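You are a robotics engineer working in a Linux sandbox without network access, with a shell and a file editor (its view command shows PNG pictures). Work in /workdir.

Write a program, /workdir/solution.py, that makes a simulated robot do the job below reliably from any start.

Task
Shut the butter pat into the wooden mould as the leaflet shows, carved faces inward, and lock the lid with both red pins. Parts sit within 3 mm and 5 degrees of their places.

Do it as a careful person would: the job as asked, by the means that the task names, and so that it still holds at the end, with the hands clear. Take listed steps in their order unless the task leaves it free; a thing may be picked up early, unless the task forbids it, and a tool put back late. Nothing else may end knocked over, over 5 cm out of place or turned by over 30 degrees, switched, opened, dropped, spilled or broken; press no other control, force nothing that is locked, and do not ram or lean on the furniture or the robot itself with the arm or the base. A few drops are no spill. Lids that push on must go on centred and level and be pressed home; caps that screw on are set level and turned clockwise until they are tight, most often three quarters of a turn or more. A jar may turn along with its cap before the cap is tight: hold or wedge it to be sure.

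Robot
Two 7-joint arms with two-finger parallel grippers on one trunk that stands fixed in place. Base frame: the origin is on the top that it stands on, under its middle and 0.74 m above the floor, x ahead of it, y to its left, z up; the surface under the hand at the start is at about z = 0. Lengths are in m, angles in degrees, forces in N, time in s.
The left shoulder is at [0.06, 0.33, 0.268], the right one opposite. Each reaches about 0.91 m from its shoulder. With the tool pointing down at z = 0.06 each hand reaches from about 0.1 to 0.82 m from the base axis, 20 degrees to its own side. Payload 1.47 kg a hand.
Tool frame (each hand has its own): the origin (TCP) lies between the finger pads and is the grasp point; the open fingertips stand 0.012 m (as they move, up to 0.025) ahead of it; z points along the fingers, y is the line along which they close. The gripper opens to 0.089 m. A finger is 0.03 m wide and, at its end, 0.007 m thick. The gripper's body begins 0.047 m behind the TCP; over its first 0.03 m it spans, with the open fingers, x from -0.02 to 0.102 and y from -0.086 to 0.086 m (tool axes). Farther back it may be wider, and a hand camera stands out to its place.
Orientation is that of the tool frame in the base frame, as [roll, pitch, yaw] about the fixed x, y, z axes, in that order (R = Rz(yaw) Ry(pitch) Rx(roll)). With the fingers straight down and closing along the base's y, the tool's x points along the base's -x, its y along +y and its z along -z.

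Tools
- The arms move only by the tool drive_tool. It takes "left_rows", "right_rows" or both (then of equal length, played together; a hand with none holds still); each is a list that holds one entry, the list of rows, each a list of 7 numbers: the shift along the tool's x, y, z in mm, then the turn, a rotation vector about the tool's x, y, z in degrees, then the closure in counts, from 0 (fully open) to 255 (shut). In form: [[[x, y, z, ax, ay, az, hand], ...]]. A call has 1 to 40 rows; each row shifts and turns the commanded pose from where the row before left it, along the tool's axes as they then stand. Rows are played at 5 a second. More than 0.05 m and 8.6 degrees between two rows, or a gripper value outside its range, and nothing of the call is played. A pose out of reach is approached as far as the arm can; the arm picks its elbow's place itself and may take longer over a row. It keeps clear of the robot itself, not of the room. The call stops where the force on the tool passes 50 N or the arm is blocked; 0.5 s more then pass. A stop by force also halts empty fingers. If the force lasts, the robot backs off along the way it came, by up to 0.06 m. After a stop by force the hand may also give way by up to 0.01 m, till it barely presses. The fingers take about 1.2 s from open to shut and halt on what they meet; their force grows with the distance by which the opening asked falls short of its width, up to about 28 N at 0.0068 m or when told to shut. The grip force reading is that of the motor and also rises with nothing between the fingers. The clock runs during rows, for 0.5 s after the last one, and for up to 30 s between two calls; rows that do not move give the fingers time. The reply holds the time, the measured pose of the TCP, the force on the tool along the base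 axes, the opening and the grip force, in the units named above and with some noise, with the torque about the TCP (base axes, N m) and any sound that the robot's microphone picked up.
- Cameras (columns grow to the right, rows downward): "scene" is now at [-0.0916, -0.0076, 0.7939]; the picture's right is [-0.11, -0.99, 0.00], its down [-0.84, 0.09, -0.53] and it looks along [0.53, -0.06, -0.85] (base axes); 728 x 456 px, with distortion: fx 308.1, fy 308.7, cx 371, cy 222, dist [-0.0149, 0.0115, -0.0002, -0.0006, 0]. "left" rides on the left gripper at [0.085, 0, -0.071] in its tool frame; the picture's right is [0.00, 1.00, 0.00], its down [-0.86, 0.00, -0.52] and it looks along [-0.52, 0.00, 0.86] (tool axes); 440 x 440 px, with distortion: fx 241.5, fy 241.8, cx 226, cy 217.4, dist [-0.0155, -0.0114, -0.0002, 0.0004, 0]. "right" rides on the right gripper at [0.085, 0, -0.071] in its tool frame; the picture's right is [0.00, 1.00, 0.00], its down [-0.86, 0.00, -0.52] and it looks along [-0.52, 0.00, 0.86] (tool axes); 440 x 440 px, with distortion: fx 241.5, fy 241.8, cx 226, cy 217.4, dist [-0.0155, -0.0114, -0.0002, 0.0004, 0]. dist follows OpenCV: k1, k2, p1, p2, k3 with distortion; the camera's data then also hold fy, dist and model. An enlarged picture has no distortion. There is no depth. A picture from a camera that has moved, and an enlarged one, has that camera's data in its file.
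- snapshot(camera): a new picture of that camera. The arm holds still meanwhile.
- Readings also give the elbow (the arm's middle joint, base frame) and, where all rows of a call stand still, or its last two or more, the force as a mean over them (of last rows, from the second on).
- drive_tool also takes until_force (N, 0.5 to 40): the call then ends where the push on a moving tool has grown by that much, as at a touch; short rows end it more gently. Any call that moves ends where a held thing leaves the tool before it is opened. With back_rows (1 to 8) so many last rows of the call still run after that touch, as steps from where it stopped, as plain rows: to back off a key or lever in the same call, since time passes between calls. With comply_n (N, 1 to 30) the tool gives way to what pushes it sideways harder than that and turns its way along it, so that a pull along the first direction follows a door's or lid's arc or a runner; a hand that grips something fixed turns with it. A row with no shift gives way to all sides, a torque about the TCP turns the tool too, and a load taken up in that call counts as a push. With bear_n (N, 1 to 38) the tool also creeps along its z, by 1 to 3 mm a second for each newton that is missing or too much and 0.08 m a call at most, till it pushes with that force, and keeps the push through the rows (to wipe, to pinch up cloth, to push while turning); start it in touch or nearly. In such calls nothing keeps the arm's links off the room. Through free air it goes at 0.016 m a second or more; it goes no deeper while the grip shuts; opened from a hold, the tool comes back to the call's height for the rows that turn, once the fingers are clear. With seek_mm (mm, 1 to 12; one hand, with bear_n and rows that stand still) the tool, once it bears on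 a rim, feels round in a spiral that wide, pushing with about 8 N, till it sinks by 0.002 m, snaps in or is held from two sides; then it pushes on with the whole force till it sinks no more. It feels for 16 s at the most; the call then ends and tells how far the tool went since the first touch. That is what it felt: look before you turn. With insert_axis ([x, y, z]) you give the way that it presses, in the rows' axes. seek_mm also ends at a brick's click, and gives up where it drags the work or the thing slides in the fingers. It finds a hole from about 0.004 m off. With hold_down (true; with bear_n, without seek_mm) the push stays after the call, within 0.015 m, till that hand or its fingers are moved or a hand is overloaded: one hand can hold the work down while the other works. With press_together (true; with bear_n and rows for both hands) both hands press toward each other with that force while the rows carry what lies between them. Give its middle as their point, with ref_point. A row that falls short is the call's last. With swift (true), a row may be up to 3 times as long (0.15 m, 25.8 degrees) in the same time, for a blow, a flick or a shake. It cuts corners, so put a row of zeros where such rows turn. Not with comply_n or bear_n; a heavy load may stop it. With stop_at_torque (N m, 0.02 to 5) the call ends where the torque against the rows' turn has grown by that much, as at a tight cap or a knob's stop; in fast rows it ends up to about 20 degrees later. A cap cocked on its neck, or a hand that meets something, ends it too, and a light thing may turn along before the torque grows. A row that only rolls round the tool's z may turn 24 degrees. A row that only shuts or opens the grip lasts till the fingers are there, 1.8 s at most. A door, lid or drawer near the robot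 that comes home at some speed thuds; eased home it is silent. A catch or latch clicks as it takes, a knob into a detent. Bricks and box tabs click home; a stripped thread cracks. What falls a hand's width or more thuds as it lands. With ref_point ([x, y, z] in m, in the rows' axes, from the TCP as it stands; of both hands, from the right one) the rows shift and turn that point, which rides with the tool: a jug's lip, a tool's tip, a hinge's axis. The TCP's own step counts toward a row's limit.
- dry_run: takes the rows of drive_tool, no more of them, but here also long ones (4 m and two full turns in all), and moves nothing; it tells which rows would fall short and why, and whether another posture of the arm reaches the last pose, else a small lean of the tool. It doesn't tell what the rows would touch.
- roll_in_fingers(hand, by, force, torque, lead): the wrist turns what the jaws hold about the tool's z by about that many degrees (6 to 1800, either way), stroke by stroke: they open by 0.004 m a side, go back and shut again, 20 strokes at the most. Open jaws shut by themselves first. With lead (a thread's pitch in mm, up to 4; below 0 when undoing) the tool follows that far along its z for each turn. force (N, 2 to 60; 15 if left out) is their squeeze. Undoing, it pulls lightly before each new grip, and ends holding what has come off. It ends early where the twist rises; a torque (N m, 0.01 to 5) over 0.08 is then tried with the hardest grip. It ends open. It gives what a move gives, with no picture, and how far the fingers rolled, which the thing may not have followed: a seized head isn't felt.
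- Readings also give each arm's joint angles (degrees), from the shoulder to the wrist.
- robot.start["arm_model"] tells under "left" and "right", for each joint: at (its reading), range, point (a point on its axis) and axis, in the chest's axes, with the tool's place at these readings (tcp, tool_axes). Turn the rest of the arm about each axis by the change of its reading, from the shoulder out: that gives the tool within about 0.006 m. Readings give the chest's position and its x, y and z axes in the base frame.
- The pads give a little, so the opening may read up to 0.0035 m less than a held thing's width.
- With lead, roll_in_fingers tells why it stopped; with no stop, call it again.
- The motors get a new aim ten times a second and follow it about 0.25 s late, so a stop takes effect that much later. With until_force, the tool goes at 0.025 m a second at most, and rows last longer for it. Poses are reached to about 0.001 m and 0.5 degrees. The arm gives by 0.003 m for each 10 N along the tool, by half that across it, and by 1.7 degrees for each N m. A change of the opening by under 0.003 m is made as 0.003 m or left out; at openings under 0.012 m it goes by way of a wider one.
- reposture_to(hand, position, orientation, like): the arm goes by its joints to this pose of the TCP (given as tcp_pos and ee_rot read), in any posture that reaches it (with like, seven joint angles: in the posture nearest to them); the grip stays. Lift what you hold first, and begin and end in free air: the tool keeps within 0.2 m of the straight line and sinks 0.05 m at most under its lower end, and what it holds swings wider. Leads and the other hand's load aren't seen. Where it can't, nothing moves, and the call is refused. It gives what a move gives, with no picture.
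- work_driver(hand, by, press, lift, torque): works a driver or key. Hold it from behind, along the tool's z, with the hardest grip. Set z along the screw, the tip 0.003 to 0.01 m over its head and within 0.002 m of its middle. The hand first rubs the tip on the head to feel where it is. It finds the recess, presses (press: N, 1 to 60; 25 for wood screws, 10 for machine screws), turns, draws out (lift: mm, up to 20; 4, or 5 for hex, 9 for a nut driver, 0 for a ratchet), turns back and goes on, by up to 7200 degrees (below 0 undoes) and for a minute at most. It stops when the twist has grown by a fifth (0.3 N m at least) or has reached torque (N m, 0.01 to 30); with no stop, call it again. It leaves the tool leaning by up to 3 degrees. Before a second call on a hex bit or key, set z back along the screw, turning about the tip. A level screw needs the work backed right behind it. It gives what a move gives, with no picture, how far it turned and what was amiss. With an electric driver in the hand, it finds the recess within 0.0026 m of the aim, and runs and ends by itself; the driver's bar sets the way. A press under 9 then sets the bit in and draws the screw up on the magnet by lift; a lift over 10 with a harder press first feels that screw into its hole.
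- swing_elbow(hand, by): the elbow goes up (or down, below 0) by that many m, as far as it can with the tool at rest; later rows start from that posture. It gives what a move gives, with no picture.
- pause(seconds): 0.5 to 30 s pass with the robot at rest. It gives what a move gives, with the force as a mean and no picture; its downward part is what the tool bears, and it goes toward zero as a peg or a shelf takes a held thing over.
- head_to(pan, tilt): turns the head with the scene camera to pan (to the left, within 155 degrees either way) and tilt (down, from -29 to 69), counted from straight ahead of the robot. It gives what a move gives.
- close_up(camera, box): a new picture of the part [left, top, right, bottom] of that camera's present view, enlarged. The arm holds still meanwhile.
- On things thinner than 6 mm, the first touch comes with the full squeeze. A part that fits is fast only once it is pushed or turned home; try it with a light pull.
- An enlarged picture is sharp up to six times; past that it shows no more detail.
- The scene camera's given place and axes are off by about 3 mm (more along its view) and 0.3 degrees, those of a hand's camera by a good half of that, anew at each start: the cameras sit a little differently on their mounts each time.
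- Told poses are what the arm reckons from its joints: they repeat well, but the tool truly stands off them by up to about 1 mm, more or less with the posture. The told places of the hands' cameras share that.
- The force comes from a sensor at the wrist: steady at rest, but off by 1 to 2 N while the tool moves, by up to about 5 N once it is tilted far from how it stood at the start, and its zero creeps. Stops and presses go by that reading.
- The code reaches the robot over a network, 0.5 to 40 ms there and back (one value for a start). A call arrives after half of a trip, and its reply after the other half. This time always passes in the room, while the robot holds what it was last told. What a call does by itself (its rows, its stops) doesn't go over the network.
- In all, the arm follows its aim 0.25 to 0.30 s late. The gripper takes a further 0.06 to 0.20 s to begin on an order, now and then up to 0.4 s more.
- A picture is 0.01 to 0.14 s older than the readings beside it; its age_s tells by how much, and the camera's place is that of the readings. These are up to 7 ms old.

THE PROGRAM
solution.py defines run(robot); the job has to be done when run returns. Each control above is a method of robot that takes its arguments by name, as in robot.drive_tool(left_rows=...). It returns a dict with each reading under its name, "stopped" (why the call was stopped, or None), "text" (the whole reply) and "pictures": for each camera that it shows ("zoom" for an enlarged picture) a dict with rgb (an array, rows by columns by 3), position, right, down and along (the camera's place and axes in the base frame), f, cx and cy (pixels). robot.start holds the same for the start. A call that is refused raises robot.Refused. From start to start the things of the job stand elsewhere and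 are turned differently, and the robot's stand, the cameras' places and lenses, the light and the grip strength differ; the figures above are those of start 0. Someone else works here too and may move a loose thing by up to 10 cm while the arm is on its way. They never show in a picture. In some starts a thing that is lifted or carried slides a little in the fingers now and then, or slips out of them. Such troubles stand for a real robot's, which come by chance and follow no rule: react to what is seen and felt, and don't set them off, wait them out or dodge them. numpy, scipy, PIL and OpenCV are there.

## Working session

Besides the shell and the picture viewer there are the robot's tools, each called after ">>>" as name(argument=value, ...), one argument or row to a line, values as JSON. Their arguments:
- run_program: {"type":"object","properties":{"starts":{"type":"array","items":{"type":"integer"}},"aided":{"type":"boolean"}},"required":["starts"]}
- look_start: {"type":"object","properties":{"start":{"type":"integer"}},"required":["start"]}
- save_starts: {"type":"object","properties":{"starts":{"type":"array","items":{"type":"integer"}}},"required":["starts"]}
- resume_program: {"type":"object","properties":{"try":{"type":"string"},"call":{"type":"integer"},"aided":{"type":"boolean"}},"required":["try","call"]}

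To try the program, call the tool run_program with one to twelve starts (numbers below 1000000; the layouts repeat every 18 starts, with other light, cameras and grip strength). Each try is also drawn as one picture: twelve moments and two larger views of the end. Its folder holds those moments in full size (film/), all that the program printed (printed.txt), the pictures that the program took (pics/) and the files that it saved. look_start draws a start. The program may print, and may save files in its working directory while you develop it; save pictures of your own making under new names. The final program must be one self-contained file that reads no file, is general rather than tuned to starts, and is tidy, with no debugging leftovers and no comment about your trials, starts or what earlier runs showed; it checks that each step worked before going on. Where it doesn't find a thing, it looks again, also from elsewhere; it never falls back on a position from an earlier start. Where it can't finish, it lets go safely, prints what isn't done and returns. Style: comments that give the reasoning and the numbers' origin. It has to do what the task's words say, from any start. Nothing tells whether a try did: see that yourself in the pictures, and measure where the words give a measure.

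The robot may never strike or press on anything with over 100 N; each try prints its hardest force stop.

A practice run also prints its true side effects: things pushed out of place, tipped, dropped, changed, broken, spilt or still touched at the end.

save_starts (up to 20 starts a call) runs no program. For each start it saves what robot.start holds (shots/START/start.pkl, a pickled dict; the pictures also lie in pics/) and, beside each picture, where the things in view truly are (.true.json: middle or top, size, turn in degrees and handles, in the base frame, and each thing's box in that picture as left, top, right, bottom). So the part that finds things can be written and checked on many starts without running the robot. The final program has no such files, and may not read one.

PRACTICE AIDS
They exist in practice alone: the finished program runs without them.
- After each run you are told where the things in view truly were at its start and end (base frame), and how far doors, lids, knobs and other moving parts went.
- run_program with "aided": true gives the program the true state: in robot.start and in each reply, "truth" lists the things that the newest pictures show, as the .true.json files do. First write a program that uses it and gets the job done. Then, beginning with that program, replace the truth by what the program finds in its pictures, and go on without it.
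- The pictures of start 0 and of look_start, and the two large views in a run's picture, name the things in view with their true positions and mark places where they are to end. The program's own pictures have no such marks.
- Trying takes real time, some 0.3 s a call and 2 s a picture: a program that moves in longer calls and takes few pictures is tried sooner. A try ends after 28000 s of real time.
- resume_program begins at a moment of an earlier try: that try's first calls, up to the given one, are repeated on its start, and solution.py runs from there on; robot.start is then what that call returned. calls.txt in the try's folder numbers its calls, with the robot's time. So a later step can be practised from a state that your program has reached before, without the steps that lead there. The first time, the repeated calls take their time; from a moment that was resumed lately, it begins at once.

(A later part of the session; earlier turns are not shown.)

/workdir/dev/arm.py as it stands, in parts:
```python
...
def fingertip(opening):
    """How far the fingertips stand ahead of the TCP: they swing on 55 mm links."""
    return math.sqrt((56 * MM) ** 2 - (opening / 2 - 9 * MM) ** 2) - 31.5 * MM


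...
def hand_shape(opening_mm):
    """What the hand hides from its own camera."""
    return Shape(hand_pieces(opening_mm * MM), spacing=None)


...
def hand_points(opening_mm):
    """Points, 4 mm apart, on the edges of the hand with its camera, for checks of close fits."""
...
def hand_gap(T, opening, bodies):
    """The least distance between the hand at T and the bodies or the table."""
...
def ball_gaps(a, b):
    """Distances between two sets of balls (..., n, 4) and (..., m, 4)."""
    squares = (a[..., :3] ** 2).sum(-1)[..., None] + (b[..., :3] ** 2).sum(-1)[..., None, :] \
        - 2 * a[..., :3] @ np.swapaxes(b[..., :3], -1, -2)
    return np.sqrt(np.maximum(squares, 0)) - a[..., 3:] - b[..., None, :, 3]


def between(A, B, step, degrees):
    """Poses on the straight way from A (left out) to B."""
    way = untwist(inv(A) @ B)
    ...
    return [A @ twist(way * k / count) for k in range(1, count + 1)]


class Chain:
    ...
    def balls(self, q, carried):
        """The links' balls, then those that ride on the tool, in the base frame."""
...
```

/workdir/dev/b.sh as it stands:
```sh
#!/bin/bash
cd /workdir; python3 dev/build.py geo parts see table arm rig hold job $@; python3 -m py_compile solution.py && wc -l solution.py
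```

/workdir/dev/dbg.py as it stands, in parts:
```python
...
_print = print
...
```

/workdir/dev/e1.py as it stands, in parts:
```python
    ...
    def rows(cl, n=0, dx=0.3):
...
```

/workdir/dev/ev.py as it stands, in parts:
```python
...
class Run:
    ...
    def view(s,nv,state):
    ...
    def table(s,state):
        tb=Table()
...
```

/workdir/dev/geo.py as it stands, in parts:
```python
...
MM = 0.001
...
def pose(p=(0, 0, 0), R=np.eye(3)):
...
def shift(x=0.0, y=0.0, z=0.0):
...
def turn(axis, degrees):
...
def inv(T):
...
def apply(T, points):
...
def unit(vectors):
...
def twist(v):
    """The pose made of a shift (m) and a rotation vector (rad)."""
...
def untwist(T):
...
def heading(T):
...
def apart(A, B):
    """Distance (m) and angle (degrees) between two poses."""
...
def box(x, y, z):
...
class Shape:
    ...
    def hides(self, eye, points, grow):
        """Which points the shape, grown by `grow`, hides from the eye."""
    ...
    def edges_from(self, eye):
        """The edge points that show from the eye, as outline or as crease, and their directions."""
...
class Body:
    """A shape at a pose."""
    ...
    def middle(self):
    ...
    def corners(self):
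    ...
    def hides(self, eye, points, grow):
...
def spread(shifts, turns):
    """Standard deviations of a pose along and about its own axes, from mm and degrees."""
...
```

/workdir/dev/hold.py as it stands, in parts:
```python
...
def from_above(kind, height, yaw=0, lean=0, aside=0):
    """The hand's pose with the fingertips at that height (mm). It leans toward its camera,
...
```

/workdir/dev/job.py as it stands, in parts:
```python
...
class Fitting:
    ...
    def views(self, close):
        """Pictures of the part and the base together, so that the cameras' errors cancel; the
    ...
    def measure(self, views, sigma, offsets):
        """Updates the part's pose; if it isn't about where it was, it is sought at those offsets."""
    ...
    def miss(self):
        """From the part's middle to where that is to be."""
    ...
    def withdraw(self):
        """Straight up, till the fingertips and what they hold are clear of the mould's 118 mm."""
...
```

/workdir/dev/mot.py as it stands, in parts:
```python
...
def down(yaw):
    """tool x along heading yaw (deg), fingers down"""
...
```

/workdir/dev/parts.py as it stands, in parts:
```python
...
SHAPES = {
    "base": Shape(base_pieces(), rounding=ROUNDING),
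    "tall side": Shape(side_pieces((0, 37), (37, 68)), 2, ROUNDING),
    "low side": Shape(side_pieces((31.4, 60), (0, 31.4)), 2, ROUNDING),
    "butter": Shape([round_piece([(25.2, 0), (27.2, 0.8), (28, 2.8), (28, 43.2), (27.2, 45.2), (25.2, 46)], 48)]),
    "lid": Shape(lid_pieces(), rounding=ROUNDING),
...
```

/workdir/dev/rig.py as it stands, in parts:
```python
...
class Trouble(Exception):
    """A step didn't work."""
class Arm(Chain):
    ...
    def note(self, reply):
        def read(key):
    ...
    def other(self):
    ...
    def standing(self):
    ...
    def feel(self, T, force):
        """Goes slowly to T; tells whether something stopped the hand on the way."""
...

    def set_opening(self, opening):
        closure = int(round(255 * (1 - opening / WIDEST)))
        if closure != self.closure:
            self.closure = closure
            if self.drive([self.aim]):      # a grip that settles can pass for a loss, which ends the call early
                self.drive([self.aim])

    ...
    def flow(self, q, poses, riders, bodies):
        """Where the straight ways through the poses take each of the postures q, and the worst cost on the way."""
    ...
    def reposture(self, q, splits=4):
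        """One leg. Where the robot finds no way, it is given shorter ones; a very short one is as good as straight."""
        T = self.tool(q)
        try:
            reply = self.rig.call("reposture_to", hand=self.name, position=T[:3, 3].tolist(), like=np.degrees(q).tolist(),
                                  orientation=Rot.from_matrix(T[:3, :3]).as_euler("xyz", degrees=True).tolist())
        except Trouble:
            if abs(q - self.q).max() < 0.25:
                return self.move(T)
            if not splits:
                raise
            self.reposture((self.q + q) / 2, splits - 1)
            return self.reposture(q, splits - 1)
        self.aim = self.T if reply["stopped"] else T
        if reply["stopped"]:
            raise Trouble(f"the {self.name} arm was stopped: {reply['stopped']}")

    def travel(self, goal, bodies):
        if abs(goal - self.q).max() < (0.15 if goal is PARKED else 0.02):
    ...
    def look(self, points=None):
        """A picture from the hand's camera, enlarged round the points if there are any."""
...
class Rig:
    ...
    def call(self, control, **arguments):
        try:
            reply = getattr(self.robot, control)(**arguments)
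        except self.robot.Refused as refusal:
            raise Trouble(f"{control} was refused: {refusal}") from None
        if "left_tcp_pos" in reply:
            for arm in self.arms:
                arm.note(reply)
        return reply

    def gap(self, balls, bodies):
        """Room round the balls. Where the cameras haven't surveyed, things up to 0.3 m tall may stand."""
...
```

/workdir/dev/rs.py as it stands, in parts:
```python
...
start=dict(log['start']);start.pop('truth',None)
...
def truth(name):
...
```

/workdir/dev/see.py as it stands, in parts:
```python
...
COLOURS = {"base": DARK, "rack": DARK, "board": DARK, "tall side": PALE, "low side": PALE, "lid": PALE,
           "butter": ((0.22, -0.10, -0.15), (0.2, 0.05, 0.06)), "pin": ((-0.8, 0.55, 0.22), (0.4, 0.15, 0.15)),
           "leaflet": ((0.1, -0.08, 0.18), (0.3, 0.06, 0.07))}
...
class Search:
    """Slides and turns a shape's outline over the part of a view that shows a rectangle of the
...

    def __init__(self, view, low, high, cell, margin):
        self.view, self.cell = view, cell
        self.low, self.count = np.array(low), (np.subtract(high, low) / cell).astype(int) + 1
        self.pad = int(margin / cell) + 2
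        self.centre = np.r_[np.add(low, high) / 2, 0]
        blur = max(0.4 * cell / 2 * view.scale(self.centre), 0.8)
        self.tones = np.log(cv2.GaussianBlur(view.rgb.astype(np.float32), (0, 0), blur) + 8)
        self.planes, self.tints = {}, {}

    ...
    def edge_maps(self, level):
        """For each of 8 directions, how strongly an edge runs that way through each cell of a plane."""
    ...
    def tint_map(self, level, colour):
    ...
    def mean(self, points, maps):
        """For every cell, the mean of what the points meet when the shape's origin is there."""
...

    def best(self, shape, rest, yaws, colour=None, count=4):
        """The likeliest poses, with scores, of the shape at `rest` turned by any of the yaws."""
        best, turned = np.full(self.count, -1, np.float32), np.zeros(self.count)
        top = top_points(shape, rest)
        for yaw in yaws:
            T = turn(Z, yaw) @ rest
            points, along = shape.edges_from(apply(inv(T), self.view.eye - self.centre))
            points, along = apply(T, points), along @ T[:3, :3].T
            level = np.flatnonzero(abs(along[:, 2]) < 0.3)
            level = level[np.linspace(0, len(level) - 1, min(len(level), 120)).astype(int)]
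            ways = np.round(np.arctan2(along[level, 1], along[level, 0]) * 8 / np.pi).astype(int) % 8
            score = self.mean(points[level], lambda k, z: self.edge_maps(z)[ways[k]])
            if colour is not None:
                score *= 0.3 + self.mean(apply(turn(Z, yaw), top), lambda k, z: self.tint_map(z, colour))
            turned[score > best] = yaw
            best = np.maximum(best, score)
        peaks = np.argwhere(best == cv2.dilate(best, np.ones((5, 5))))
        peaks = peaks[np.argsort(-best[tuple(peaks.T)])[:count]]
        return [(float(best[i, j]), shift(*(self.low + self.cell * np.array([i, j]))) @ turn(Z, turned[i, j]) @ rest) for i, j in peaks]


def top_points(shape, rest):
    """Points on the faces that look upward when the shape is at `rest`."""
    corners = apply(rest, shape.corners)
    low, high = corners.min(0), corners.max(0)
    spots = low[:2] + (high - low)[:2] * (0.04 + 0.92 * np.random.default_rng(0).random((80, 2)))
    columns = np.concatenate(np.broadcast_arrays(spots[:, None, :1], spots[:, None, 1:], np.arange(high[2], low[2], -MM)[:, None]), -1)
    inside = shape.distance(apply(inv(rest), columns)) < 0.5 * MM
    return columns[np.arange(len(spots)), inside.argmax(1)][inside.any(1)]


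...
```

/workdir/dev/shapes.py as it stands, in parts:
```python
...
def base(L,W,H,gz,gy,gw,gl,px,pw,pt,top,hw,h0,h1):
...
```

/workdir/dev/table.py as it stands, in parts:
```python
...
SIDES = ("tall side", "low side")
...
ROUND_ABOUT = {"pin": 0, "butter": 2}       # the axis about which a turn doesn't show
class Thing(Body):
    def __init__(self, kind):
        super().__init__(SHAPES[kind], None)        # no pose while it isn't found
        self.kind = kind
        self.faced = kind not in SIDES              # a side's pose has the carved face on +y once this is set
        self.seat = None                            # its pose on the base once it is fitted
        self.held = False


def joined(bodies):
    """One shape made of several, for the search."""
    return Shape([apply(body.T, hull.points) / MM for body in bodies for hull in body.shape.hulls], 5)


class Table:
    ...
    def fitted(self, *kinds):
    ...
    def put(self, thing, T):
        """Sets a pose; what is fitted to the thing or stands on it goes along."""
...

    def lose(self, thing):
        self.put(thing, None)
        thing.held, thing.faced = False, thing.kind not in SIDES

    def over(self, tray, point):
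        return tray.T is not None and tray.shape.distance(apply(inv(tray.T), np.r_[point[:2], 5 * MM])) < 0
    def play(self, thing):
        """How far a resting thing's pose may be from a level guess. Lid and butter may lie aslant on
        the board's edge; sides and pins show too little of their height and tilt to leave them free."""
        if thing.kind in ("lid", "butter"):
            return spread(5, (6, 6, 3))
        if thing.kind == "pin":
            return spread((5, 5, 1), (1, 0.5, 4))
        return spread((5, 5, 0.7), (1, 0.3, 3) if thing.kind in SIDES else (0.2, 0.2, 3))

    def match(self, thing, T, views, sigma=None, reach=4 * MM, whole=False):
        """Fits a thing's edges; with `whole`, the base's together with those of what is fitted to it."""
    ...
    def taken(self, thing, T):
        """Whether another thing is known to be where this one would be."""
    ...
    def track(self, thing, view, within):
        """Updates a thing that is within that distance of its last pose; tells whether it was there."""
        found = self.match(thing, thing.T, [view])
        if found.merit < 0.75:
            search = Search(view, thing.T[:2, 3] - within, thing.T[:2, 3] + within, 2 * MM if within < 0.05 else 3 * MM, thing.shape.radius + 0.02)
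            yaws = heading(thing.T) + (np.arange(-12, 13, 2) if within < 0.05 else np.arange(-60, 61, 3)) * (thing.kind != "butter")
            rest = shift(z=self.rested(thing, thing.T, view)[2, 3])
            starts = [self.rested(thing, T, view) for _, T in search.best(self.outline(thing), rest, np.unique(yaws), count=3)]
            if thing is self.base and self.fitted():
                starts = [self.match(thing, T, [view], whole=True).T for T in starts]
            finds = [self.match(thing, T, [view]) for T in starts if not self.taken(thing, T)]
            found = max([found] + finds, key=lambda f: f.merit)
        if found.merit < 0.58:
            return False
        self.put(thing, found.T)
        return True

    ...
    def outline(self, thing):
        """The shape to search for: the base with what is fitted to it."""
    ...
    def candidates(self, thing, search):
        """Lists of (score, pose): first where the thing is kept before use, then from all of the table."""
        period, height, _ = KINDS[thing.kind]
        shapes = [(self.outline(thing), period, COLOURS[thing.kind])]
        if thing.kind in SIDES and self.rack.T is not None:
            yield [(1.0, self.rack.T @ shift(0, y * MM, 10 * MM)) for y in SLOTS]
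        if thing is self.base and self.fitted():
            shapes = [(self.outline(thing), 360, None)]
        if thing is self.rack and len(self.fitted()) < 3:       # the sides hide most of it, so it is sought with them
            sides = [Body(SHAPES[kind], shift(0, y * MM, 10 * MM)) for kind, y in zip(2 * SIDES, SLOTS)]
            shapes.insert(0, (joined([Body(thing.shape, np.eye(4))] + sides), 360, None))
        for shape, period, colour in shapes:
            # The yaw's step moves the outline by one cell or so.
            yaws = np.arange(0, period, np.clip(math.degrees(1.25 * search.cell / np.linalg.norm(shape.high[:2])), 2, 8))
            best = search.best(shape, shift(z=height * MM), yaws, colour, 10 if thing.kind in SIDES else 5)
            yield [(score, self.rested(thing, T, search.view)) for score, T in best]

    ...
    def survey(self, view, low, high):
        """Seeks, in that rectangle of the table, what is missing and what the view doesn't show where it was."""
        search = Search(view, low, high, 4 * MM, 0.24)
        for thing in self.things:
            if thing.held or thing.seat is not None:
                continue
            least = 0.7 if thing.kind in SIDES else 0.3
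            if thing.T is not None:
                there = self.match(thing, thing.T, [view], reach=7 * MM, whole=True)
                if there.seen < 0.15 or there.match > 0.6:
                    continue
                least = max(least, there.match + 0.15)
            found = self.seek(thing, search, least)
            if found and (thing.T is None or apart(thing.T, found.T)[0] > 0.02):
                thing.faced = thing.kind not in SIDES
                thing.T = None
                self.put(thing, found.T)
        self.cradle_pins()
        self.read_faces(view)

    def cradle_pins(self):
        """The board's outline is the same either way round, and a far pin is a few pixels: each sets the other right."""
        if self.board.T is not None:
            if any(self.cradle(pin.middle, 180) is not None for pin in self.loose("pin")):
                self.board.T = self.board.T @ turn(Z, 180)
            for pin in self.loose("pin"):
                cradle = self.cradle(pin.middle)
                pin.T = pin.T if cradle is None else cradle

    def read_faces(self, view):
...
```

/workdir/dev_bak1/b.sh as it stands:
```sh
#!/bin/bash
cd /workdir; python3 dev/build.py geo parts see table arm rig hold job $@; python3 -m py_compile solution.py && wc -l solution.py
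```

```bash
cd /workdir; cat > dev/e2.py <<'EOF'
def experiment(rig, table, scout, f):
    arm, thing = f.arm, f.thing
    home = thing.T[:3, 3].copy()
    def see():
        table.track(thing, arm.look(thing.corners), 0.02); return thing.T[:3, 3].copy()
    for lean, height, fall, release in ((0, 36, 26, 66), (15, 36, 29, 66), (0, 36, 26, 58), (15, 36, 29, 58), (-45, 47, 12, 60)):
        out = []
        for k in range(5):
            tool = from_above("butter", height, 0, lean)
            p = see()
            at = shift(p[0], p[1], home[2]) @ tool
            arm.feel(shift(z=0.03) @ at, 5); p = see(); at = shift(p[0], p[1], home[2]) @ tool
            arm.feel(at, 5)
            arm.set_opening(59 * MM); arm.set_opening(52.7 * MM); rig.call("pause", seconds=1.0); g = arm.squeeze
            arm.feel(shift(*(home - p)[:2], fall * MM) @ at, 8)
            thing.T = shift(home[0], home[1], home[2] + fall * MM); a = truth("butter pat")[0]; Th = arm.T
            arm.set_opening(release * MM); arm.set_opening(78 * MM)
            thing.T = shift(*home)
            arm.feel(shift(z=0.03) @ shift(*(home - p)[:2]) @ at, 5)
            q = see(); d = (q - (Th @ inv(tool))[:3, 3]) * 1e3; b = truth("butter pat")[0]
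            out.append(f"({d[0]:.1f},{d[1]:.1f}|{(b['centre'][0]-a['centre'][0])*1e3:.0f},{(b['centre'][1]-a['centre'][1])*1e3:.0f} t{a['tilt']} g{g})")
        _print(lean, height, fall, release, *out)
EOF
python3 dev/rs.py 012_start55 274 pick e2
```

```text
1959 solution.py
```

>>> resume_program(
  try="012_start55",
  call=274,
  aided=true,
)

```text
start 55: the program ran to its end; ended at 622 s after 301 calls; force stops 0; side effects: none; picture: runs/017_start55/film.png
truly, at the start (base frame, m): butter mould base middle [0.255, 0.103, 0.058], turned 31.0 degrees; tall carved side middle [0.361, 0.339, 0.044], turned -101.0 degrees; low carved side middle [0.302, 0.35, 0.04], turned -101.0 degrees; tall carved side middle [0.243, 0.362, 0.044], turned -101.0 degrees; low carved side middle [0.185, 0.374, 0.04], turned -101.0 degrees; butter pat middle [0.181, -0.175, 0.033], turned 62.0 degrees; mould lid middle [0.322, -0.288, 0.035], turned 81.0 degrees; locking pin middle [0.197, -0.251, 0.027], turned -88.0 degrees; locking pin middle [0.199, -0.316, 0.027], turned -88.0 degrees; butter mould leaflet middle [0.552, -0.258, 0.133], turned -91.0 degrees; slotted rack middle [0.273, 0.356, 0.011], turned -101.0 degrees; butter board middle [0.261, -0.229, 0.013], turned -88.0 degrees
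truly, at the end (base frame, m): butter mould base middle [0.255, 0.103, 0.058], turned 31.0 degrees; tall carved side middle [0.276, 0.069, 0.044], turned -149.0 degrees; low carved side middle [0.289, 0.125, 0.048], turned -59.0 degrees; tall carved side middle [0.235, 0.138, 0.044], turned 31.0 degrees; low carved side middle [0.221, 0.082, 0.048], turned 121.0 degrees; butter pat middle [0.222, -0.202, 0.033], turned 65.0 degrees; mould lid middle [0.322, -0.288, 0.035], turned 81.0 degrees; butter board middle [0.261, -0.229, 0.013], turned -88.0 degrees; butter mould leaflet middle [0.552, -0.258, 0.133], turned -91.0 degrees
0 36 26 66 (-1.9,3.0|-1,4 t0 g3.5) (0.0,-1.3|0,0 t0 g2.7) (-0.7,-1.3|0,0 t0 g3.1) (-0.0,-0.2|1,1 t0 g2.1) (-0.9,-1.3|0,0 t0 g3.2)
15 36 29 66 (-1.3,-1.2|-1,0 t0 g2.8) (-0.1,-1.4|0,0 t0 g3.6) (-0.0,-1.3|0,1 t0 g2.4) (-0.9,-0.2|-1,1 t0 g3.4) (1.5,-6.2|1,-5 t0 g2.7)
0 36 26 58 (0.6,-1.3|0,0 t0 g3.3) (1.7,-4.2|1,-3 t0 g2.5) (0.5,-1.2|0,0 t0 g2.1) (1.8,-0.8|1,0 t0 g3.1) (1.3,-1.0|0,0 t0 g2.3)
15 36 29 58 (0.8,-1.8|0,-1 t0 g3.5) (-0.4,-0.9|-1,0 t0 g3.2) (1.6,0.2|0,1 t0 g2.7) (0.8,-1.2|-1,1 t0 g2.6) (1.1,-1.4|0,0 t0 g2.4)
-45 47 12 60 (0.5,-0.9|-1,1 t0 g3.3) (0.7,0.3|0,0 t0 g2.1) (-1.1,-0.5|-2,1 t0 g2.4) (-1.5,-1.7|-2,-1 t0 g2.3) (-1.5,-1.4|-2,-1 t0 g3.7)
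```

```bash
cd /workdir; cat > dev/e3.py <<'EOF'
def experiment(rig, table, scout, f):
    arm, thing = f.arm, f.thing
    def see():
        f.measure(f.views(True), spread((3, 3, 1), 1), [np.array(d) * MM for d in itertools.product((-5, 0, 5), (-5, 0, 5), (0,))]); return f.miss() * [1, 1, 0]
    arm.set_opening(0)
    for force, extra in ((3, (0, 0)), (3, (0, 0)), (3, (4, 0)), (3, (0, 0)), (2, (0, 4)), (2, (0, 0)), (4, (-3, -3)), (4, (0, 0))):
        d = see() + np.r_[extra, 0] * MM; a = truth("butter pat")[0]["centre"]; p = thing.middle
        top = pose(np.r_[thing.middle[:2], f.base.T[2, 3] + 64 * MM]) @ turn(Z, heading(arm.T)) @ turn(X, 180) @ shift(z=-fingertip(0))
        arm.feel(shift(z=0.04) @ top, 3.5); arm.feel(shift(z=0.002) @ top, 3.5); F0 = arm.force
        r = rig.call("drive_tool", **{arm.name + "_rows": [arm.rows([arm.aim] * 5)]}, bear_n=force); z1, F1 = (arm.T - top)[2, 3], arm.force - F0
        arm.aim = arm.T; T1 = arm.T
        r = rig.call("drive_tool", **{arm.name + "_rows": [arm.rows(between(arm.aim, shift(*d) @ arm.aim, 1 * MM, 2))]}, bear_n=force); z2, F2 = (arm.T - top)[2, 3], arm.force - F0
        arm.aim = arm.T; T2 = arm.T
        f.withdraw(); thing.T = shift(*d) @ thing.T
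        e = see()
        _print(force, "asked", d[:2] * 1e3, "hand", (T2 - T1)[:2, 3] * 1e3, "moved", (thing.middle - p)[:2] * 1e3, "left", e[:2] * 1e3, f"z {z1*1e3:.1f} {z2*1e3:.1f}", F1, F2, truth("mould base")[0]["centre"])
EOF
python3 dev/rs.py 012_start57 316 check e3
```

```text
1959 solution.py
```

>>> resume_program(
  try="012_start57",
  call=316,
  aided=true,
)

```text
start 57: the program ran to its end; ended at 470 s after 98 calls; force stops 0; side effects: none; picture: runs/018_start57/film.png
truly, at the start (base frame, m): butter mould base middle [0.284, 0.156, 0.058], turned -174.0 degrees; tall carved side middle [0.41, 0.401, 0.044], turned -106.0 degrees; low carved side middle [0.352, 0.418, 0.04], turned -106.0 degrees; tall carved side middle [0.294, 0.435, 0.044], turned -106.0 degrees; low carved side middle [0.237, 0.452, 0.04], turned -106.0 degrees; butter pat middle [0.184, -0.123, 0.03], turned 154.0 degrees; mould lid middle [0.388, -0.282, 0.035], turned 67.0 degrees; locking pin middle [0.238, -0.235, 0.027], turned -105.0 degrees; locking pin middle [0.222, -0.298, 0.027], turned -105.0 degrees; slotted rack middle [0.323, 0.427, 0.011], turned -106.0 degrees; butter mould leaflet middle [0.613, -0.278, 0.133], turned -85.0 degrees; butter board middle [0.306, -0.232, 0.013], turned -105.0 degrees
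truly, at the end (base frame, m): butter mould base middle [0.284, 0.156, 0.058], turned -174.0 degrees; tall carved side middle [0.288, 0.117, 0.044], turned -174.0 degrees; low carved side middle [0.244, 0.152, 0.048], turned 95.0 degrees; tall carved side middle [0.281, 0.196, 0.044], turned 6.0 degrees; low carved side middle [0.324, 0.161, 0.048], turned -85.0 degrees; butter pat middle [0.283, 0.156, 0.041], turned 139.0 degrees; mould lid middle [0.388, -0.282, 0.035], turned 67.0 degrees; locking pin middle [0.238, -0.235, 0.027], turned -105.0 degrees; locking pin middle [0.222, -0.298, 0.027], turned -105.0 degrees; butter board middle [0.306, -0.232, 0.013], turned -105.0 degrees; slotted rack middle [0.323, 0.427, 0.011], turned -106.0 degrees; butter mould leaflet middle [0.613, -0.278, 0.133], turned -85.0 degrees
3 asked [-5.85 -2.93] hand [-6.2 -3.7] moved [-5.89 -3.73] left [0.46 0.33] z 2.4 2.5 [-0.1  0.2  2.4] [1.1 1.3 3. ] [0.284, 0.156, 0.058]
3 asked [0.43 0.21] hand [0.2 0.4] moved [0.52 0.24] left [ 0.22 -0.18] z 1.8 1.8 [-0.6  0.2  1.2] [-0.3 -1.8  1. ] [0.284, 0.156, 0.058]
3 asked [ 4.22 -0.16] hand [3.7 0.1] moved [ 3.53 -0.23] left [-3.47 -0.11] z 1.7 1.8 [-0.7  0.6  1.6] [-2.1  0.3  1.4] [0.284, 0.156, 0.058]
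3 asked [-3.51 -0.05] hand [-3.1  0.2] moved [-1.07  0.46] left [-2.48 -0.43] z 2.2 2.1 [-0.1  0.2  2. ] [ 0.4 -0.4  1.9] [0.284, 0.156, 0.058]
2 asked [-2.38  3.54] hand [-2.7  3.6] moved [-2.57  3.31] left [ 0.34 -3.9 ] z 2.3 2.1 [ 0.2 -0.2  0.9] [ 1.8 -1.   0.9] [0.284, 0.156, 0.058]
2 asked [ 0.31 -3.88] hand [ 0.2 -3. ] moved [ 0.29 -1.41] left [ 0.02 -2.4 ] z 1.7 1.7 [-1.   0.5  1.3] [-0.8  1.9  1.3] [0.284, 0.156, 0.058]
4 asked [-2.84 -5.36] hand [-3.4 -4.5] moved [-3.05 -4.86] left [3.17 2.29] z 1.5 1.7 [1.7 0.6 2.5] [1.1 1.1 2.1] [0.284, 0.156, 0.058]
4 asked [3.07 2.25] hand [2.8 1. ] moved [1.98 2.15] left [1.04 0.12] z 1.7 1.5 [-0.4  0.5  2.5] [-1.2 -0.8  2.1] [0.284, 0.156, 0.058]
```

```bash
cd /workdir
python3 - <<'EOF'
def sub(f,a,b,c=1):
    s=open(f).read(); assert s.count(a)>=1,(f,a); open(f,'w').write(s.replace(a,b) if c==0 else s.replace(a,b,c))
def block(f,a,b,new):
    s=open(f).read(); i=s.index(a); j=s.index(b,i) if b else len(s); open(f,'w').write(s[:i]+new+s[j:])
# ---------------- see
block('dev/see.py','    def best(self, shape, rest','def top_points','''    def scores(self, shape, T, top, colour, lifts):
        """For each lift and every cell: how well the shape at T, so lifted, matches when it is over that cell."""
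        points, along = shape.edges_from(apply(inv(T), self.view.eye - self.centre))
        points, along = apply(T, points), along @ T[:3, :3].T
        chosen = np.flatnonzero(abs(along[:, 2]) < self.steepest)
        chosen = chosen[np.linspace(0, len(chosen) - 1, min(len(chosen), 120 if len(lifts) == 1 else 60)).astype(int)]
        points, along, ray = points[chosen], along[chosen], self.centre + points[chosen] - self.view.eye
        along = along - ray * (along[:, 2] / ray[:, 2])[:, None]        # as it shows in a level plane
        ways = np.round(np.arctan2(along[:, 1], along[:, 0]) * 8 / np.pi).astype(int) % 8
        scores = np.array([self.mean(points + lift * Z, lambda k, z: self.edge_maps(z)[ways[k]]) for lift in lifts])
        if colour is not None:
            scores *= [0.3 + self.mean(apply(T, top) + lift * Z, lambda k, z: self.tint_map(z, colour)) for lift in lifts]
        return scores


def likeliest(searches, shape, rest, yaws, colour=None, count=4, lifts=(0,)):
    """The best poses, with scores, of the shape at `rest`, turned by any of the yaws and raised by any of the lifts."""
    grid, top = searches[0], top_points(shape, rest)[::1 if len(lifts) == 1 else 3]
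    best, turned, lifted = np.full(grid.count, -1, np.float32), np.zeros(grid.count), np.zeros(grid.count)
    for yaw in yaws:
        scores = sum(search.scores(shape, turn(Z, yaw) @ rest, top, colour, lifts) for search in searches) / len(searches)
        for lift, score in zip(lifts, scores):
            better = score > best
            best[better], turned[better], lifted[better] = score[better], yaw, lift
    peaks = np.argwhere(best == cv2.dilate(best, np.ones((5, 5))))
    peaks = peaks[np.argsort(-best[tuple(peaks.T)])[:count]]
    return [(float(best[i, j]), shift(*(grid.low + grid.cell * np.array([i, j])), lifted[i, j]) @ turn(Z, turned[i, j]) @ rest) for i, j in peaks]


''')
sub('dev/see.py','''    inside = shape.distance(apply(inv(rest), columns)) < 0.5 * MM
    return columns[np.arange(len(spots)), inside.argmax(1)][inside.any(1)]''','''    columns = apply(inv(rest), columns)
    inside = shape.distance(columns) < 0.5 * MM
    return columns[np.arange(len(spots)), inside.argmax(1)][inside.any(1)]''')
sub('dev/see.py','''    def __init__(self, view, low, high, cell, margin):
        self.view, self.cell = view, cell
''','''    def __init__(self, view, low, high, cell, margin, steepest=0.3):
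        self.view, self.cell = view, cell
        self.steepest = steepest        # the sine of the steepest edges used: they show alike only over a small rectangle
''')
# ---------------- table
sub('dev/table.py','''        self.held = False

''','''        self.held = False
        self.last = None                            # where it was last, if it has gone missing
        self.fallen = False                         # it may lie any way round, and on anything

''')
sub('dev/table.py','''def joined(bodies):''','''def attitudes(kind):
    """Lists of the ways in which a part may lie, as turns: first on level ground, then propped up on something."""
    if kind in ROUND_ABOUT:
        level, tilts = (0, 90) if kind == "butter" else (0,), itertools.product((0,), range(0, 91, 15))
        level = [(0, pitch) for pitch in level]
    else:
        level, tilts = ((0, 0), (90, 0)) if kind in SIDES else ((0, 0),), itertools.product(range(0, 181, 18), (0, 18, -18, 38, -38, 62, -62))
    return [[turn(Y, pitch) @ turn(X, roll) for roll, pitch in group] for group in (level, [tilt for tilt in tilts if tilt not in level])]


def levelled(thing, T):
    """The same pose of a round part, turned so that its y axis is level and its z axis doesn't point down."""
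    if thing.kind not in ROUND_ABOUT:
        return T
    axis = T[:3, ROUND_ABOUT[thing.kind]] * (1 if thing.kind == "pin" or T[2, 2] > 0 else -1)
    y = unit(np.cross(Z, axis + 1e-6 * X))
    R = np.c_[axis, y, np.cross(axis, y)] if thing.kind == "pin" else np.c_[np.cross(y, axis), y, axis]
    return pose(apply(T, thing.shape.middle), R) @ shift(*-thing.shape.middle)


def joined(bodies):''')
sub('dev/table.py','''    def lose(self, thing):
        self.put(thing, None)
        thing.held, thing.faced = False, thing.kind not in SIDES
''','''    def lose(self, thing):
        thing.last = thing.middle
        self.put(thing, None)
        thing.held, thing.faced, thing.seat = False, thing.kind not in SIDES, None
''')
sub('dev/table.py','''        if thing.kind in ("lid", "butter"):
            return spread(5, (6, 6, 3))''','''        if thing.fallen:        # it was measured from two sides
            return spread(2, 2)
        if thing.kind in ("lid", "butter"):
            return spread(5, (6, 6, 3))''')
sub('dev/table.py','''        if found.merit < 0.75:
            search =''','''        if thing.fallen:
            found = max(found, self.match(thing, thing.T, [view], reach=8 * MM), key=lambda f: f.merit)
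        elif found.merit < 0.75:
            search =''')
sub('dev/table.py','search.best(self.outline(thing), rest, np.unique(yaws), count=3)','likeliest([search], self.outline(thing), rest, np.unique(yaws), count=3)')
sub('dev/table.py','search.best(shape, shift(z=height * MM), yaws, colour,','likeliest([search], shape, shift(z=height * MM), yaws, colour,')
sub('dev/table.py','''            if thing.held or thing.seat is not None:
                continue
            least''','''            if thing.held or thing.seat is not None or thing.fallen and thing.T is not None:
                continue
            least''')
sub('dev/table.py','''                thing.faced = thing.kind not in SIDES
                thing.T = None
''','''                thing.T, thing.faced, thing.fallen = None, thing.kind not in SIDES, False
''')
sub('dev/table.py','''            for pin in self.loose("pin"):
                cradle = self.cradle(pin.middle)
                pin.T = pin.T if cradle is None else cradle
''','''            for pin in self.loose("pin"):
                cradle = self.cradle(pin.middle)
                pin.T = pin.T if cradle is None or pin.fallen else cradle
''')
sub('dev/table.py','''    def cradle_pins(self):''','''    def rummage(self, thing, views, spot):
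        """Seeks a part, however it lies, within 0.15 m of the spot; tells whether it is there."""
        searches = [Search(view, spot[:2] - 0.15, spot[:2] + 0.15, 3.5 * MM, 0.09, steepest=0.8) for view in views]
        shape, others, finds = thing.shape, self.standing(thing), []
        lifts = np.array([0, 10, 20, 32, 46, 62, 78, 90]) * MM      # up to the lid's top
        for turns in attitudes(thing.kind):
            starts = []
            for R in turns:
                rest = R @ shift(*-shape.middle)
                rest[2, 3] -= apply(rest, shape.corners)[:, 2].min()
                starts += likeliest(searches, shape, rest, np.arange(0, 360, 7.5), COLOURS[thing.kind], 4, lifts)
            for _, T in sorted(starts, key=lambda start: -start[0])[:30]:
                found = self.match(thing, self.match(thing, T, views, spread(8, 10), 8 * MM).T, views, spread(4, 5), 3 * MM)
                points = apply(found.T, shape.points)
                gap = min([points[:, 2].min()] + [other.shape.distance(apply(inv(other.T), points)).min() for other in others])
                if -3.5 * MM < gap < 4 * MM and not self.taken(thing, found.T):        # it neither floats nor sticks in something
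                    finds.append(found)
            best = max(finds, key=lambda f: (f.merit - 0.45) * (0.3 + f.seen), default=None)
            if best and best.merit > 0.8:
                break
        if best is None or best.merit < 0.58:
            return False
        thing.T, thing.faced, thing.fallen = levelled(thing, best.T), thing.kind not in SIDES, True
        return True

    def cradle_pins(self):''')
# ---------------- rig
sub('dev/rig.py','''            for arm in self.arms:
                arm.note(reply)
''','''            for arm in self.arms:
                arm.note(reply)
                if reply["stopped"]:        # then the robot aims for where it stands
                    arm.aim = arm.T
''')
sub('dev/rig.py','''        self.aim = self.T if reply["stopped"] else T
        if reply["stopped"]:
            raise Trouble(f"the {self.name} arm was stopped: {reply['stopped']}")
''','''        if reply["stopped"]:
            raise Trouble(f"the {self.name} arm was stopped: {reply['stopped']}")
        self.aim = T
''')
sub('dev/rig.py','''    def set_opening(self, opening):''','''    def drag(self, offset, force):
        """Bears down on what is just under the fingertips, and shifts it."""
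        rows = self.rows([self.aim] * 10 + between(self.aim, shift(*offset) @ self.aim, 1 * MM, 2))
        self.rig.call("drive_tool", **{f"{self.name}_rows": [rows]}, bear_n=force)
        self.aim = self.T

    def set_opening(self, opening):''')
EOF
cat > dev/hold.py <<'EOF'
from rig import *
from table import *


# ---------------------------------------------------------------------------------------------
# How each part is held and where it goes
# ---------------------------------------------------------------------------------------------

# width: between the pads; open, release: the opening to come and to let go with; gates: how far
# from its seat the part first meets something, the tight one last; short: how far from its seat it
# is let go as a rule, for want of room for the fingers, and how far at most (all mm). The butter
# slips down the rest of the way; a pin is pushed, and from 32 mm on it would tip out of its hole.
Handling = collections.namedtuple("Handling", "width open release gates short")
HANDLING = {"tall side": Handling(10, 30, 30, (8,), (0, 5)), "low side": Handling(10, 30, 18, (60, 29), (0, 17)),
            "butter": Handling(56, 78, 66, (60,), (26, 36)), "lid": Handling(30, 55, 55, (37,), (0, 22)),
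            "pin": Handling(10, 20, 20, (50,), (22, 29))}
# Seats in the base's frame. A side's carved face is its +y face, so it looks at the middle.
SEATS = {"tall side": [turn(Z, a) @ shift(0, -40 * MM, 10 * MM) for a in (0, 180)],
         "low side": [turn(Z, a) @ shift(0, -40 * MM, 18 * MM) for a in (90, 270)],
         "butter": [turn(Z, a) @ shift(z=18 * MM) for a in range(0, 360, 45)],
         "lid": [turn(Z, a) @ shift(z=68 * MM) for a in (0, 180)],
         "pin": [shift(x * MM, 0, 95.9 * MM) @ turn(Z, a) for x in (78, -78) for a in (90, 270)]}
CLEARANCE = 1.5 * MM        # between the hand and what it isn't to touch
CARRY = 0.14                # the height of what is carried: 25 mm above the posts' tops

# spin: a turn that leaves the thing as it is; tool: the hand's pose in the frame so turned; width, open: mm.
Grasp = collections.namedtuple("Grasp", "cost spin tool width open")
# goal: a seat, or a pose on the table; route: poses to pass, or a posture to go to; posture: which of those offered it starts from.
Delivery = collections.namedtuple("Delivery", "cost posture goal route")


def from_above(width, height, yaw=0, lean=0, aside=0):
    """The pose of a hand, open by `width`, with the fingertips at that height (mm). It leans toward its
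    camera, in the plane of the pads, and stands `aside` mm to the camera's side of the middle."""
    return turn(Z, yaw) @ shift(aside * MM, 0, height * MM) @ turn(X, 180) @ turn(Y, -lean) @ shift(z=-fingertip(width * MM))


def grasps(kind):
    """The grasps with which a part can be fitted."""
    width, opening = HANDLING[kind][:2]

    def grasp(cost, *how, spin=np.eye(4)):
        return Grasp(cost, spin, from_above(width, *how), width, opening)

    if kind == "tall side":
        return [grasp(abs(lean) / 10, 43, yaw, lean) for yaw in (0, 180) for lean in (0, 20, -20)]
    if kind == "low side":      # held upright, the finger's link meets the post before the side is down
        return [grasp(cost, 44, yaw, lean, aside) for yaw in (0, 180) for cost, lean, aside in ((0, 22, 8), (0.5, 0, 0), (2, -22, -8))]
    if kind == "butter":        # by its top, as there is no room for fingers in the mould
        return [grasp(abs(lean) / 10, 36, 0, lean, spin=turn(Z, yaw)) for yaw in range(0, 360, 30) for lean in (0, 15, -15, -30)]
    if kind == "lid":           # from across it the camera sees both ears
        return [grasp(abs(lean) / 15 + (yaw % 180 == 0), 33, yaw, lean) for yaw in (90, 270, 0, 180) for lean in (0, 15, -15, 30, -30)]
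    # A pin is taken between its cradles; to reach a far one the hand rolls round it. The fingertips have to pass
    # over the lid's ear, 6 mm under the pin's axis; leaning back they do so, and yet reach well past the axis.
    return [grasp(cost + abs(roll) / 20 + abs(aside) / 2, height, 0, lean, aside, spin=turn(Z, yaw) @ turn(X, roll))
            for cost, height, lean in ((0, -4.5, -15), (1, -3.5, 0)) for yaw in (0, 180)
            for roll in (0, 15, -15, 25, -25, 35, -35, 45, -45) for aside in (0, 2.5, -2.5)]


def rescue_grasps(kind):
    """More grasps, for a part that has fallen: good only for laying it down in a better way."""
    width, opening = HANDLING[kind][:2]
    same, top, more = np.eye(4), SHAPES[kind].high[2] / MM, []
    if kind in SIDES:
        more += [Grasp(1, same, from_above(width, top - 16, yaw, lean, aside), width, opening)
                 for yaw in (0, 180) for lean in (0, 25, -25, -45) for aside in (0, 25, -25, 50, -50)]
        # Flat on the table it is taken by its notches, with one corner of each pad 6 mm deep in them;
        # a quarter turn about the line between the pads then stands it up.
        for yaw, lean, corner in itertools.product((90, 270), (35, -55, 55, -35, 75, -75, 125, -125),
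                                                   (48, 56) if kind == "tall side" else (8, 21, 26)):
            c, s = math.cos(math.radians(lean)), math.sin(math.radians(lean))
            tool = from_above(68.8, corner - math.copysign(15.5 * s, c), yaw, lean, math.copysign(15.5 * abs(c) - 1, s))
            more.append(Grasp(0, same, tool, 68.8, 73))
        for roll, yaw, lean, aside in itertools.product((90, -90), (0, 180), (0, 25, -25), (0, 15, -15)):       # across its height
            tool = shift(z=top / 2 * MM) @ turn(X, roll) @ from_above(top, -2 + abs(lean) / 4, yaw, lean, aside)
            more.append(Grasp(1, same, tool, top, top + 14))
    if kind == "butter":        # on its side: through its middle
        more += [Grasp(0, turn(Z, yaw), shift(z=top / 2 * MM) @ turn(Y, lean) @ from_above(width, -8), width, opening)
                 for yaw in (0, 180, 20, -20, 160, 200) for lean in (35, -55, 45, -45, 20, -20)]
    if kind == "pin":
        more += [Grasp(abs(roll) / 20, turn(Z, yaw) @ turn(X, roll), from_above(width, abs(lean) / 5 - 3.5, 0, lean, aside), width, 16)
                 for yaw in (0, 180) for roll in (0, 20, -20, 40, -40) for lean in (0, 25, -25, -50) for aside in (0, 20, -20, 35, -35)]
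    hands = {grasp.open: hand_points(round(grasp.open)) for grasp in more}
    return grasps(kind) + [grasp for grasp in more if SHAPES[kind].distance(apply(grasp.tool, hands[grasp.open])).min() > 0.8 * MM]


def off_seat(kind, seat, distance):
    """The pose that far from the seat along the way in."""
    return seat @ shift(-distance) if kind == "pin" else shift(z=distance) @ seat


def over_seat(kind, seat):
    """Where the way in starts."""
    T = off_seat(kind, seat, (HANDLING[kind].gates[0] + 10) * MM)
    return shift(z=CARRY - T[2, 3]) @ T


def pusher(back):
    """The shut hand at the tail of a pin that is `back` from its seat: half a pin (35 mm) and half a finger
    (15.5 mm) behind it. Let go, the tail sags, and dragged downward by the fingers it would jam like a
    drawer; so they rise by 0.35 mm for each mm, which is faster than the tail does, till the pin has tipped level."""
    return shift(-back - 50.5 * MM, 0, -0.35 * max(0, back - 10 * MM)) @ from_above(0, -6)


def looking_at(point, azimuth, slant, distance):
    """The pose of an upright camera that has the point in the middle of its picture."""
    return shift(*point) @ turn(Z, azimuth + 90) @ turn(X, 180 + slant) @ shift(z=-distance)


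def placed(T, balls):
    return np.c_[apply(T, balls[:, :3]), balls[:, 3]]


class Planner:
    """Chooses arm, grasp, seat and postures together, so that a part that is picked up can be fitted."""

    def __init__(self, rig, table):
        self.rig, self.table = rig, table
        self.shortfalls = {}
        self.tried = []         # (arm, the hand's pose) of grasps so far: one that failed isn't the first choice again

    def free_seats(self, kind):
        return [seat for seat in SEATS[kind] if all(apart(seat, part.seat)[0] > 0.02 for part in self.table.fitted(kind))]

    def shortfall(self, kind, seat, tool):
        """How far from its seat the part has to be let go, for the opening hand to touch nothing; None if that is too far."""
        handling, parts = HANDLING[kind], tuple(self.table.fitted())
        bodies = [Body(SHAPES["base"], np.eye(4))] + [Body(part.shape, part.seat) for part in parts]
        key = kind, parts, seat.tobytes(), tool.tobytes()
        if key not in self.shortfalls:
            distances = np.arange(max(0, handling.short[0] - 5), handling.short[1] + 1) * MM
            self.shortfalls[key] = next((distance for distance in distances
                                         if all(hand_gap(off_seat(kind, seat, distance) @ tool, opening * MM, bodies) > CLEARANCE
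                                                for opening in (handling.width, handling.release))), None)
        return self.shortfalls[key]

    def way_in(self, thing, seat, tool):
        """The hand's poses from over the seat to where it is done; None if the hand has no room."""
        kind, base = thing.kind, self.table.base
        short = self.shortfall(kind, seat, tool)
        if short is None:
            return None
        poses = [over_seat(kind, seat) @ tool] + [off_seat(kind, seat, d) @ tool for d in ((HANDLING[kind].gates[0] + 10) * MM, short)]
        if kind == "pin":
            poses += [seat @ pusher(short + 7 * MM), seat @ pusher(0)]
        poses = [base.T @ T for T in poses]
        loose = [other for other in self.table.standing(thing) if other is not base and other.seat is None]
        return poses if all(hand_gap(T, HANDLING[kind].release * MM, loose) > 5 * MM for T in poses) else None

    def ways_in(self, thing, grasp, start):
        """(cost, seat, the hand's poses) for each free seat, those with the least turn from `start` first."""
        for seat in sorted(self.free_seats(thing.kind), key=lambda seat: apart(start, self.table.base.T @ seat @ grasp.tool)[1]):
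            way = self.way_in(thing, seat, grasp.tool)
            if way:
                yield max(0, self.shortfall(thing.kind, seat, grasp.tool) / MM - HANDLING[thing.kind].short[0]) / 5, seat, way

    def clearings(self, thing):
        """Free spots near a thing. Between the things that stand on the table there is sure to be table."""
        bodies = self.table.standing(thing)
        hull = ConvexHull(np.concatenate([body.corners[:, :2] for body in bodies])).equations
        spots = np.array(box(np.arange(0.22, 0.66, 0.02), np.arange(-0.44, 0.45, 0.02), (0.01,)))
        spots = spots[(spots[:, :2] @ hull[:, :2].T + hull[:, 2]).max(1) < 0] * [1, 1, 0]
        room = np.min([body.shape.distance(apply(inv(body.T), spots + 5 * MM * Z)) for body in bodies], 0)
        costs, chosen = np.linalg.norm(spots - thing.middle, axis=1) + 5 * np.maximum(0, 0.11 - room), []
        for i in np.argsort(costs):
            if room[i] > thing.shape.radius + 0.01 and all(np.linalg.norm(spots[i] - spot) > 0.08 for spot in chosen):
                chosen.append(spots[i])
        return chosen[:4]

    def ways_down(self, thing, grasp, start, spots):
        """Like ways_in, for laying the thing on one of the spots: upright, or else a side flat."""
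        bodies, shape = self.table.standing(thing), thing.shape
        flat = abs(thing.T[2, 1]) > 0.98 and thing.middle[2] < 0.01
        for toll, roll in ((0, 0), (8, 90), (8, -90)) if thing.kind in SIDES and not flat else ((0, 0),):
            rest = turn(X, roll) @ shift(*-shape.middle)
            rest[2, 3] -= apply(rest, shape.corners)[:, 2].min()
            if hand_gap(rest @ grasp.tool, grasp.open * MM, ()) > CLEARANCE:
                yaws = sorted(range(0, 360, 30), key=lambda yaw: apart(start, turn(Z, yaw) @ rest @ grasp.tool)[1])
                for (k, spot), yaw in itertools.product(enumerate(spots), yaws[:7]):
                    goal = shift(*spot) @ turn(Z, yaw) @ rest
                    at = goal @ grasp.tool
                    way = [shift(z=CARRY) @ at, at, at @ shift(z=-0.035)]
                    if all(hand_gap(T, grasp.open * MM, bodies) > CLEARANCE for T in way + [shift(z=0.04) @ at]):
                        yield toll + k / 2, goal, way

    def delivery(self, arm, thing, grasp, start, postures, costs, ways, bound=np.inf):
        """The best of the ways for a hand that holds the thing and stands at `start` in one of the
        postures. A load is best carried low and straight; failing that, the arm goes by its joints."""
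        bodies, best = self.table.standing(thing), None
        riders = arm.riders(grasp.width * MM + 0.015, Body(thing.shape, inv(grasp.tool)))
        for cost_of_way, goal, way in ways(thing, grasp, start):
            raised = shift(z=max(0, way[0][2, 3] - start[2, 3])) @ start
            halfway, angle = raised @ twist(untwist(inv(raised) @ way[0]) / 2), apart(raised, way[0])[1]
            other_way_round = pose(halfway[:3, 3], turn(Z, 180)[:3, :3] @ halfway[:3, :3])
            for via, toll in ((halfway, angle / 200), (other_way_round, (360 - angle) / 200), (None, 5)):
                toll += cost_of_way
                if toll + costs.min() >= bound or via is other_way_round and (angle < 90 or halfway[2, 2] > -0.8):
                    continue
                if via is None:
                    ends, worst = arm.postures(way, riders, bodies)
                    routes = [(worst[j] + 0.3 * np.linalg.norm(end - q), i, end) for j, end in enumerate(ends)
                              for i, q in enumerate(postures) if end[5] * q[5] > 0]       # flipping the wrist would tip the load
                else:
                    swept = [T for A, B in ((raised, via), (via, way[0])) for T in between(A, B, 0.03, 15)]
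                    if self.rig.gap(np.concatenate([placed(T, riders) for T in swept]), bodies) < 5 * MM:
                        continue
                    worst = arm.flow(postures, [start, raised, via] + way, riders, bodies)[1]
                    routes = [(cost, i, [raised, via, way[0]]) for i, cost in enumerate(worst)]
                for cost, i, route in routes:
                    if toll + costs[i] + cost < bound:
                        bound = toll + costs[i] + cost
                        best = Delivery(bound, i, goal, route)
        return best

    def reach(self, thing, grasp):
        """The hand's poses before, at and after the grasp."""
        T = thing.T @ grasp.spin @ grasp.tool
        return T @ shift(z=-0.08), T, shift(z=0.03) @ T

    def room(self, thing, grasp):
        """The least gap round the hand as it comes down on the thing, shuts and lifts it."""
        (_, T, after), bodies, gap = self.reach(thing, grasp), self.table.standing(thing), np.inf
        for hand, opening in [(T, grasp.width), (after, grasp.width)] + [(T @ shift(z=-back), grasp.open) for back in (0, 0.025, 0.05)]:
            gap = min(gap, hand_gap(hand, opening * MM, bodies))
            if gap < 0:
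                break
        return gap

    def fetch(self, things, choices, ways):
        """The best (thing, arm, grasp, posture to start from), or None."""
        best, least = None, np.inf
        for grasp, thing in sorted(itertools.product(choices, things), key=lambda pair: pair[0].cost):
            if grasp.cost + 0.5 >= least:
                break
            poses, bodies = self.reach(thing, grasp), self.table.standing(thing)
            room = self.room(thing, grasp) if poses[1][2, 2] < -0.3 else 0
            for arm in self.rig.arms if room > CLEARANCE else ():
                failures = sum(other is arm and np.less(apart(T, poses[1]), (0.008, 8)).all() for other, T in self.tried)
                toll, riders = grasp.cost + max(0, 4 * MM - room) / MM + 3 * failures, arm.riders(grasp.open * MM)
                if toll + 0.5 >= least:
                    continue
                postures, costs = arm.postures(poses, riders, bodies)
                if len(postures):
                    costs = costs + toll + 0.1 * np.linalg.norm(arm.q - postures, axis=1)
                    lifted = arm.flow(postures, poses, riders, bodies)[0]
                    delivery = self.delivery(arm, thing, grasp, poses[-1], lifted, costs, ways, least - 0.2)
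                    if delivery:
                        best, least = (thing, arm, grasp, postures[delivery.posture]), delivery.cost
        return best

    def viewpoint(self, arms, point, outlooks, avoid=None):
        """The best (arm, posture) for a hand's camera to look at the point. Each outlook is a cost
        and the camera's place: its azimuth, its slant from plumb and its distance."""
        best, least, bodies = None, np.inf, self.table.standing()
        for (toll, azimuth, slant, distance), arm, spin in itertools.product(sorted(outlooks), arms, (0, 60, -60, 180)):
            # The fingers fill the lower part of the picture, so the point is put 10 degrees above its middle.
            T = looking_at(point, azimuth, slant, distance) @ turn(Z, spin) @ turn(X, -10) @ inv(arm.lens)
            toll, riders = toll + abs(spin) / 90, arm.riders()
            if toll < least and self.rig.gap(placed(T, riders), bodies) > 0.03:
                postures, costs = arm.postures([T], riders, bodies, avoid)
                for q, cost in zip(postures, toll + costs + 0.1 * np.linalg.norm(arm.q - postures, axis=1)):
                    if cost < least:
                        best, least = (arm, q), cost
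        return best

    def watchpoint(self, arm, thing, way, tool):
        """Where the other hand can watch this one go its way with the thing. What slides in the fingers does so
        along the pads, which the holding hand's camera sees edge-on; so the other looks at the pads face-on."""
        riders, bodies, q = arm.riders(load=arm.load), self.table.standing(), arm.q[None]
        swept = [arm.standing()]
        for A, B in zip([arm.T] + way, way):
            q = arm.flow(q, [A, B], riders, bodies)[0]
            swept.append(arm.balls(q[0], riders))
        swept = np.concatenate(swept) + [0, 0, 0, 0.01]
        points = apply(way[1] @ inv(tool), thing.shape.points[::7])
        screens = [body for body in bodies if body is not thing] + [Body(hand_shape(round(arm.opening / MM)), way[1])]
        point, outlooks = (2 * points.mean(0) + self.table.base.middle) / 3, []
        for side, off, slant, distance in itertools.product((90, -90), (0, 20, -20, 40, -40, 55, -55), (55, 42), (0.34, 0.42)):
            azimuth = heading(way[1]) + side + off
            eye = looking_at(point, azimuth, slant, distance)[:3, 3]
            hidden = np.any([body.hides(eye, points, 0) for body in screens], 0).mean()
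            sight_line = np.c_[np.linspace(eye, point, 12)[:9], np.full(9, 0.02)]
            if ball_gaps(sight_line, swept[swept[:, 3] > 0.054]).min() > 0:
                outlooks.append((5 * hidden + (off / 40) ** 2 + (slant < 50) / 2 + (distance > 0.4) / 2, azimuth, slant, distance))
        return self.viewpoint([arm.other], point, outlooks, swept)
EOF
```

```text
(no output)
```

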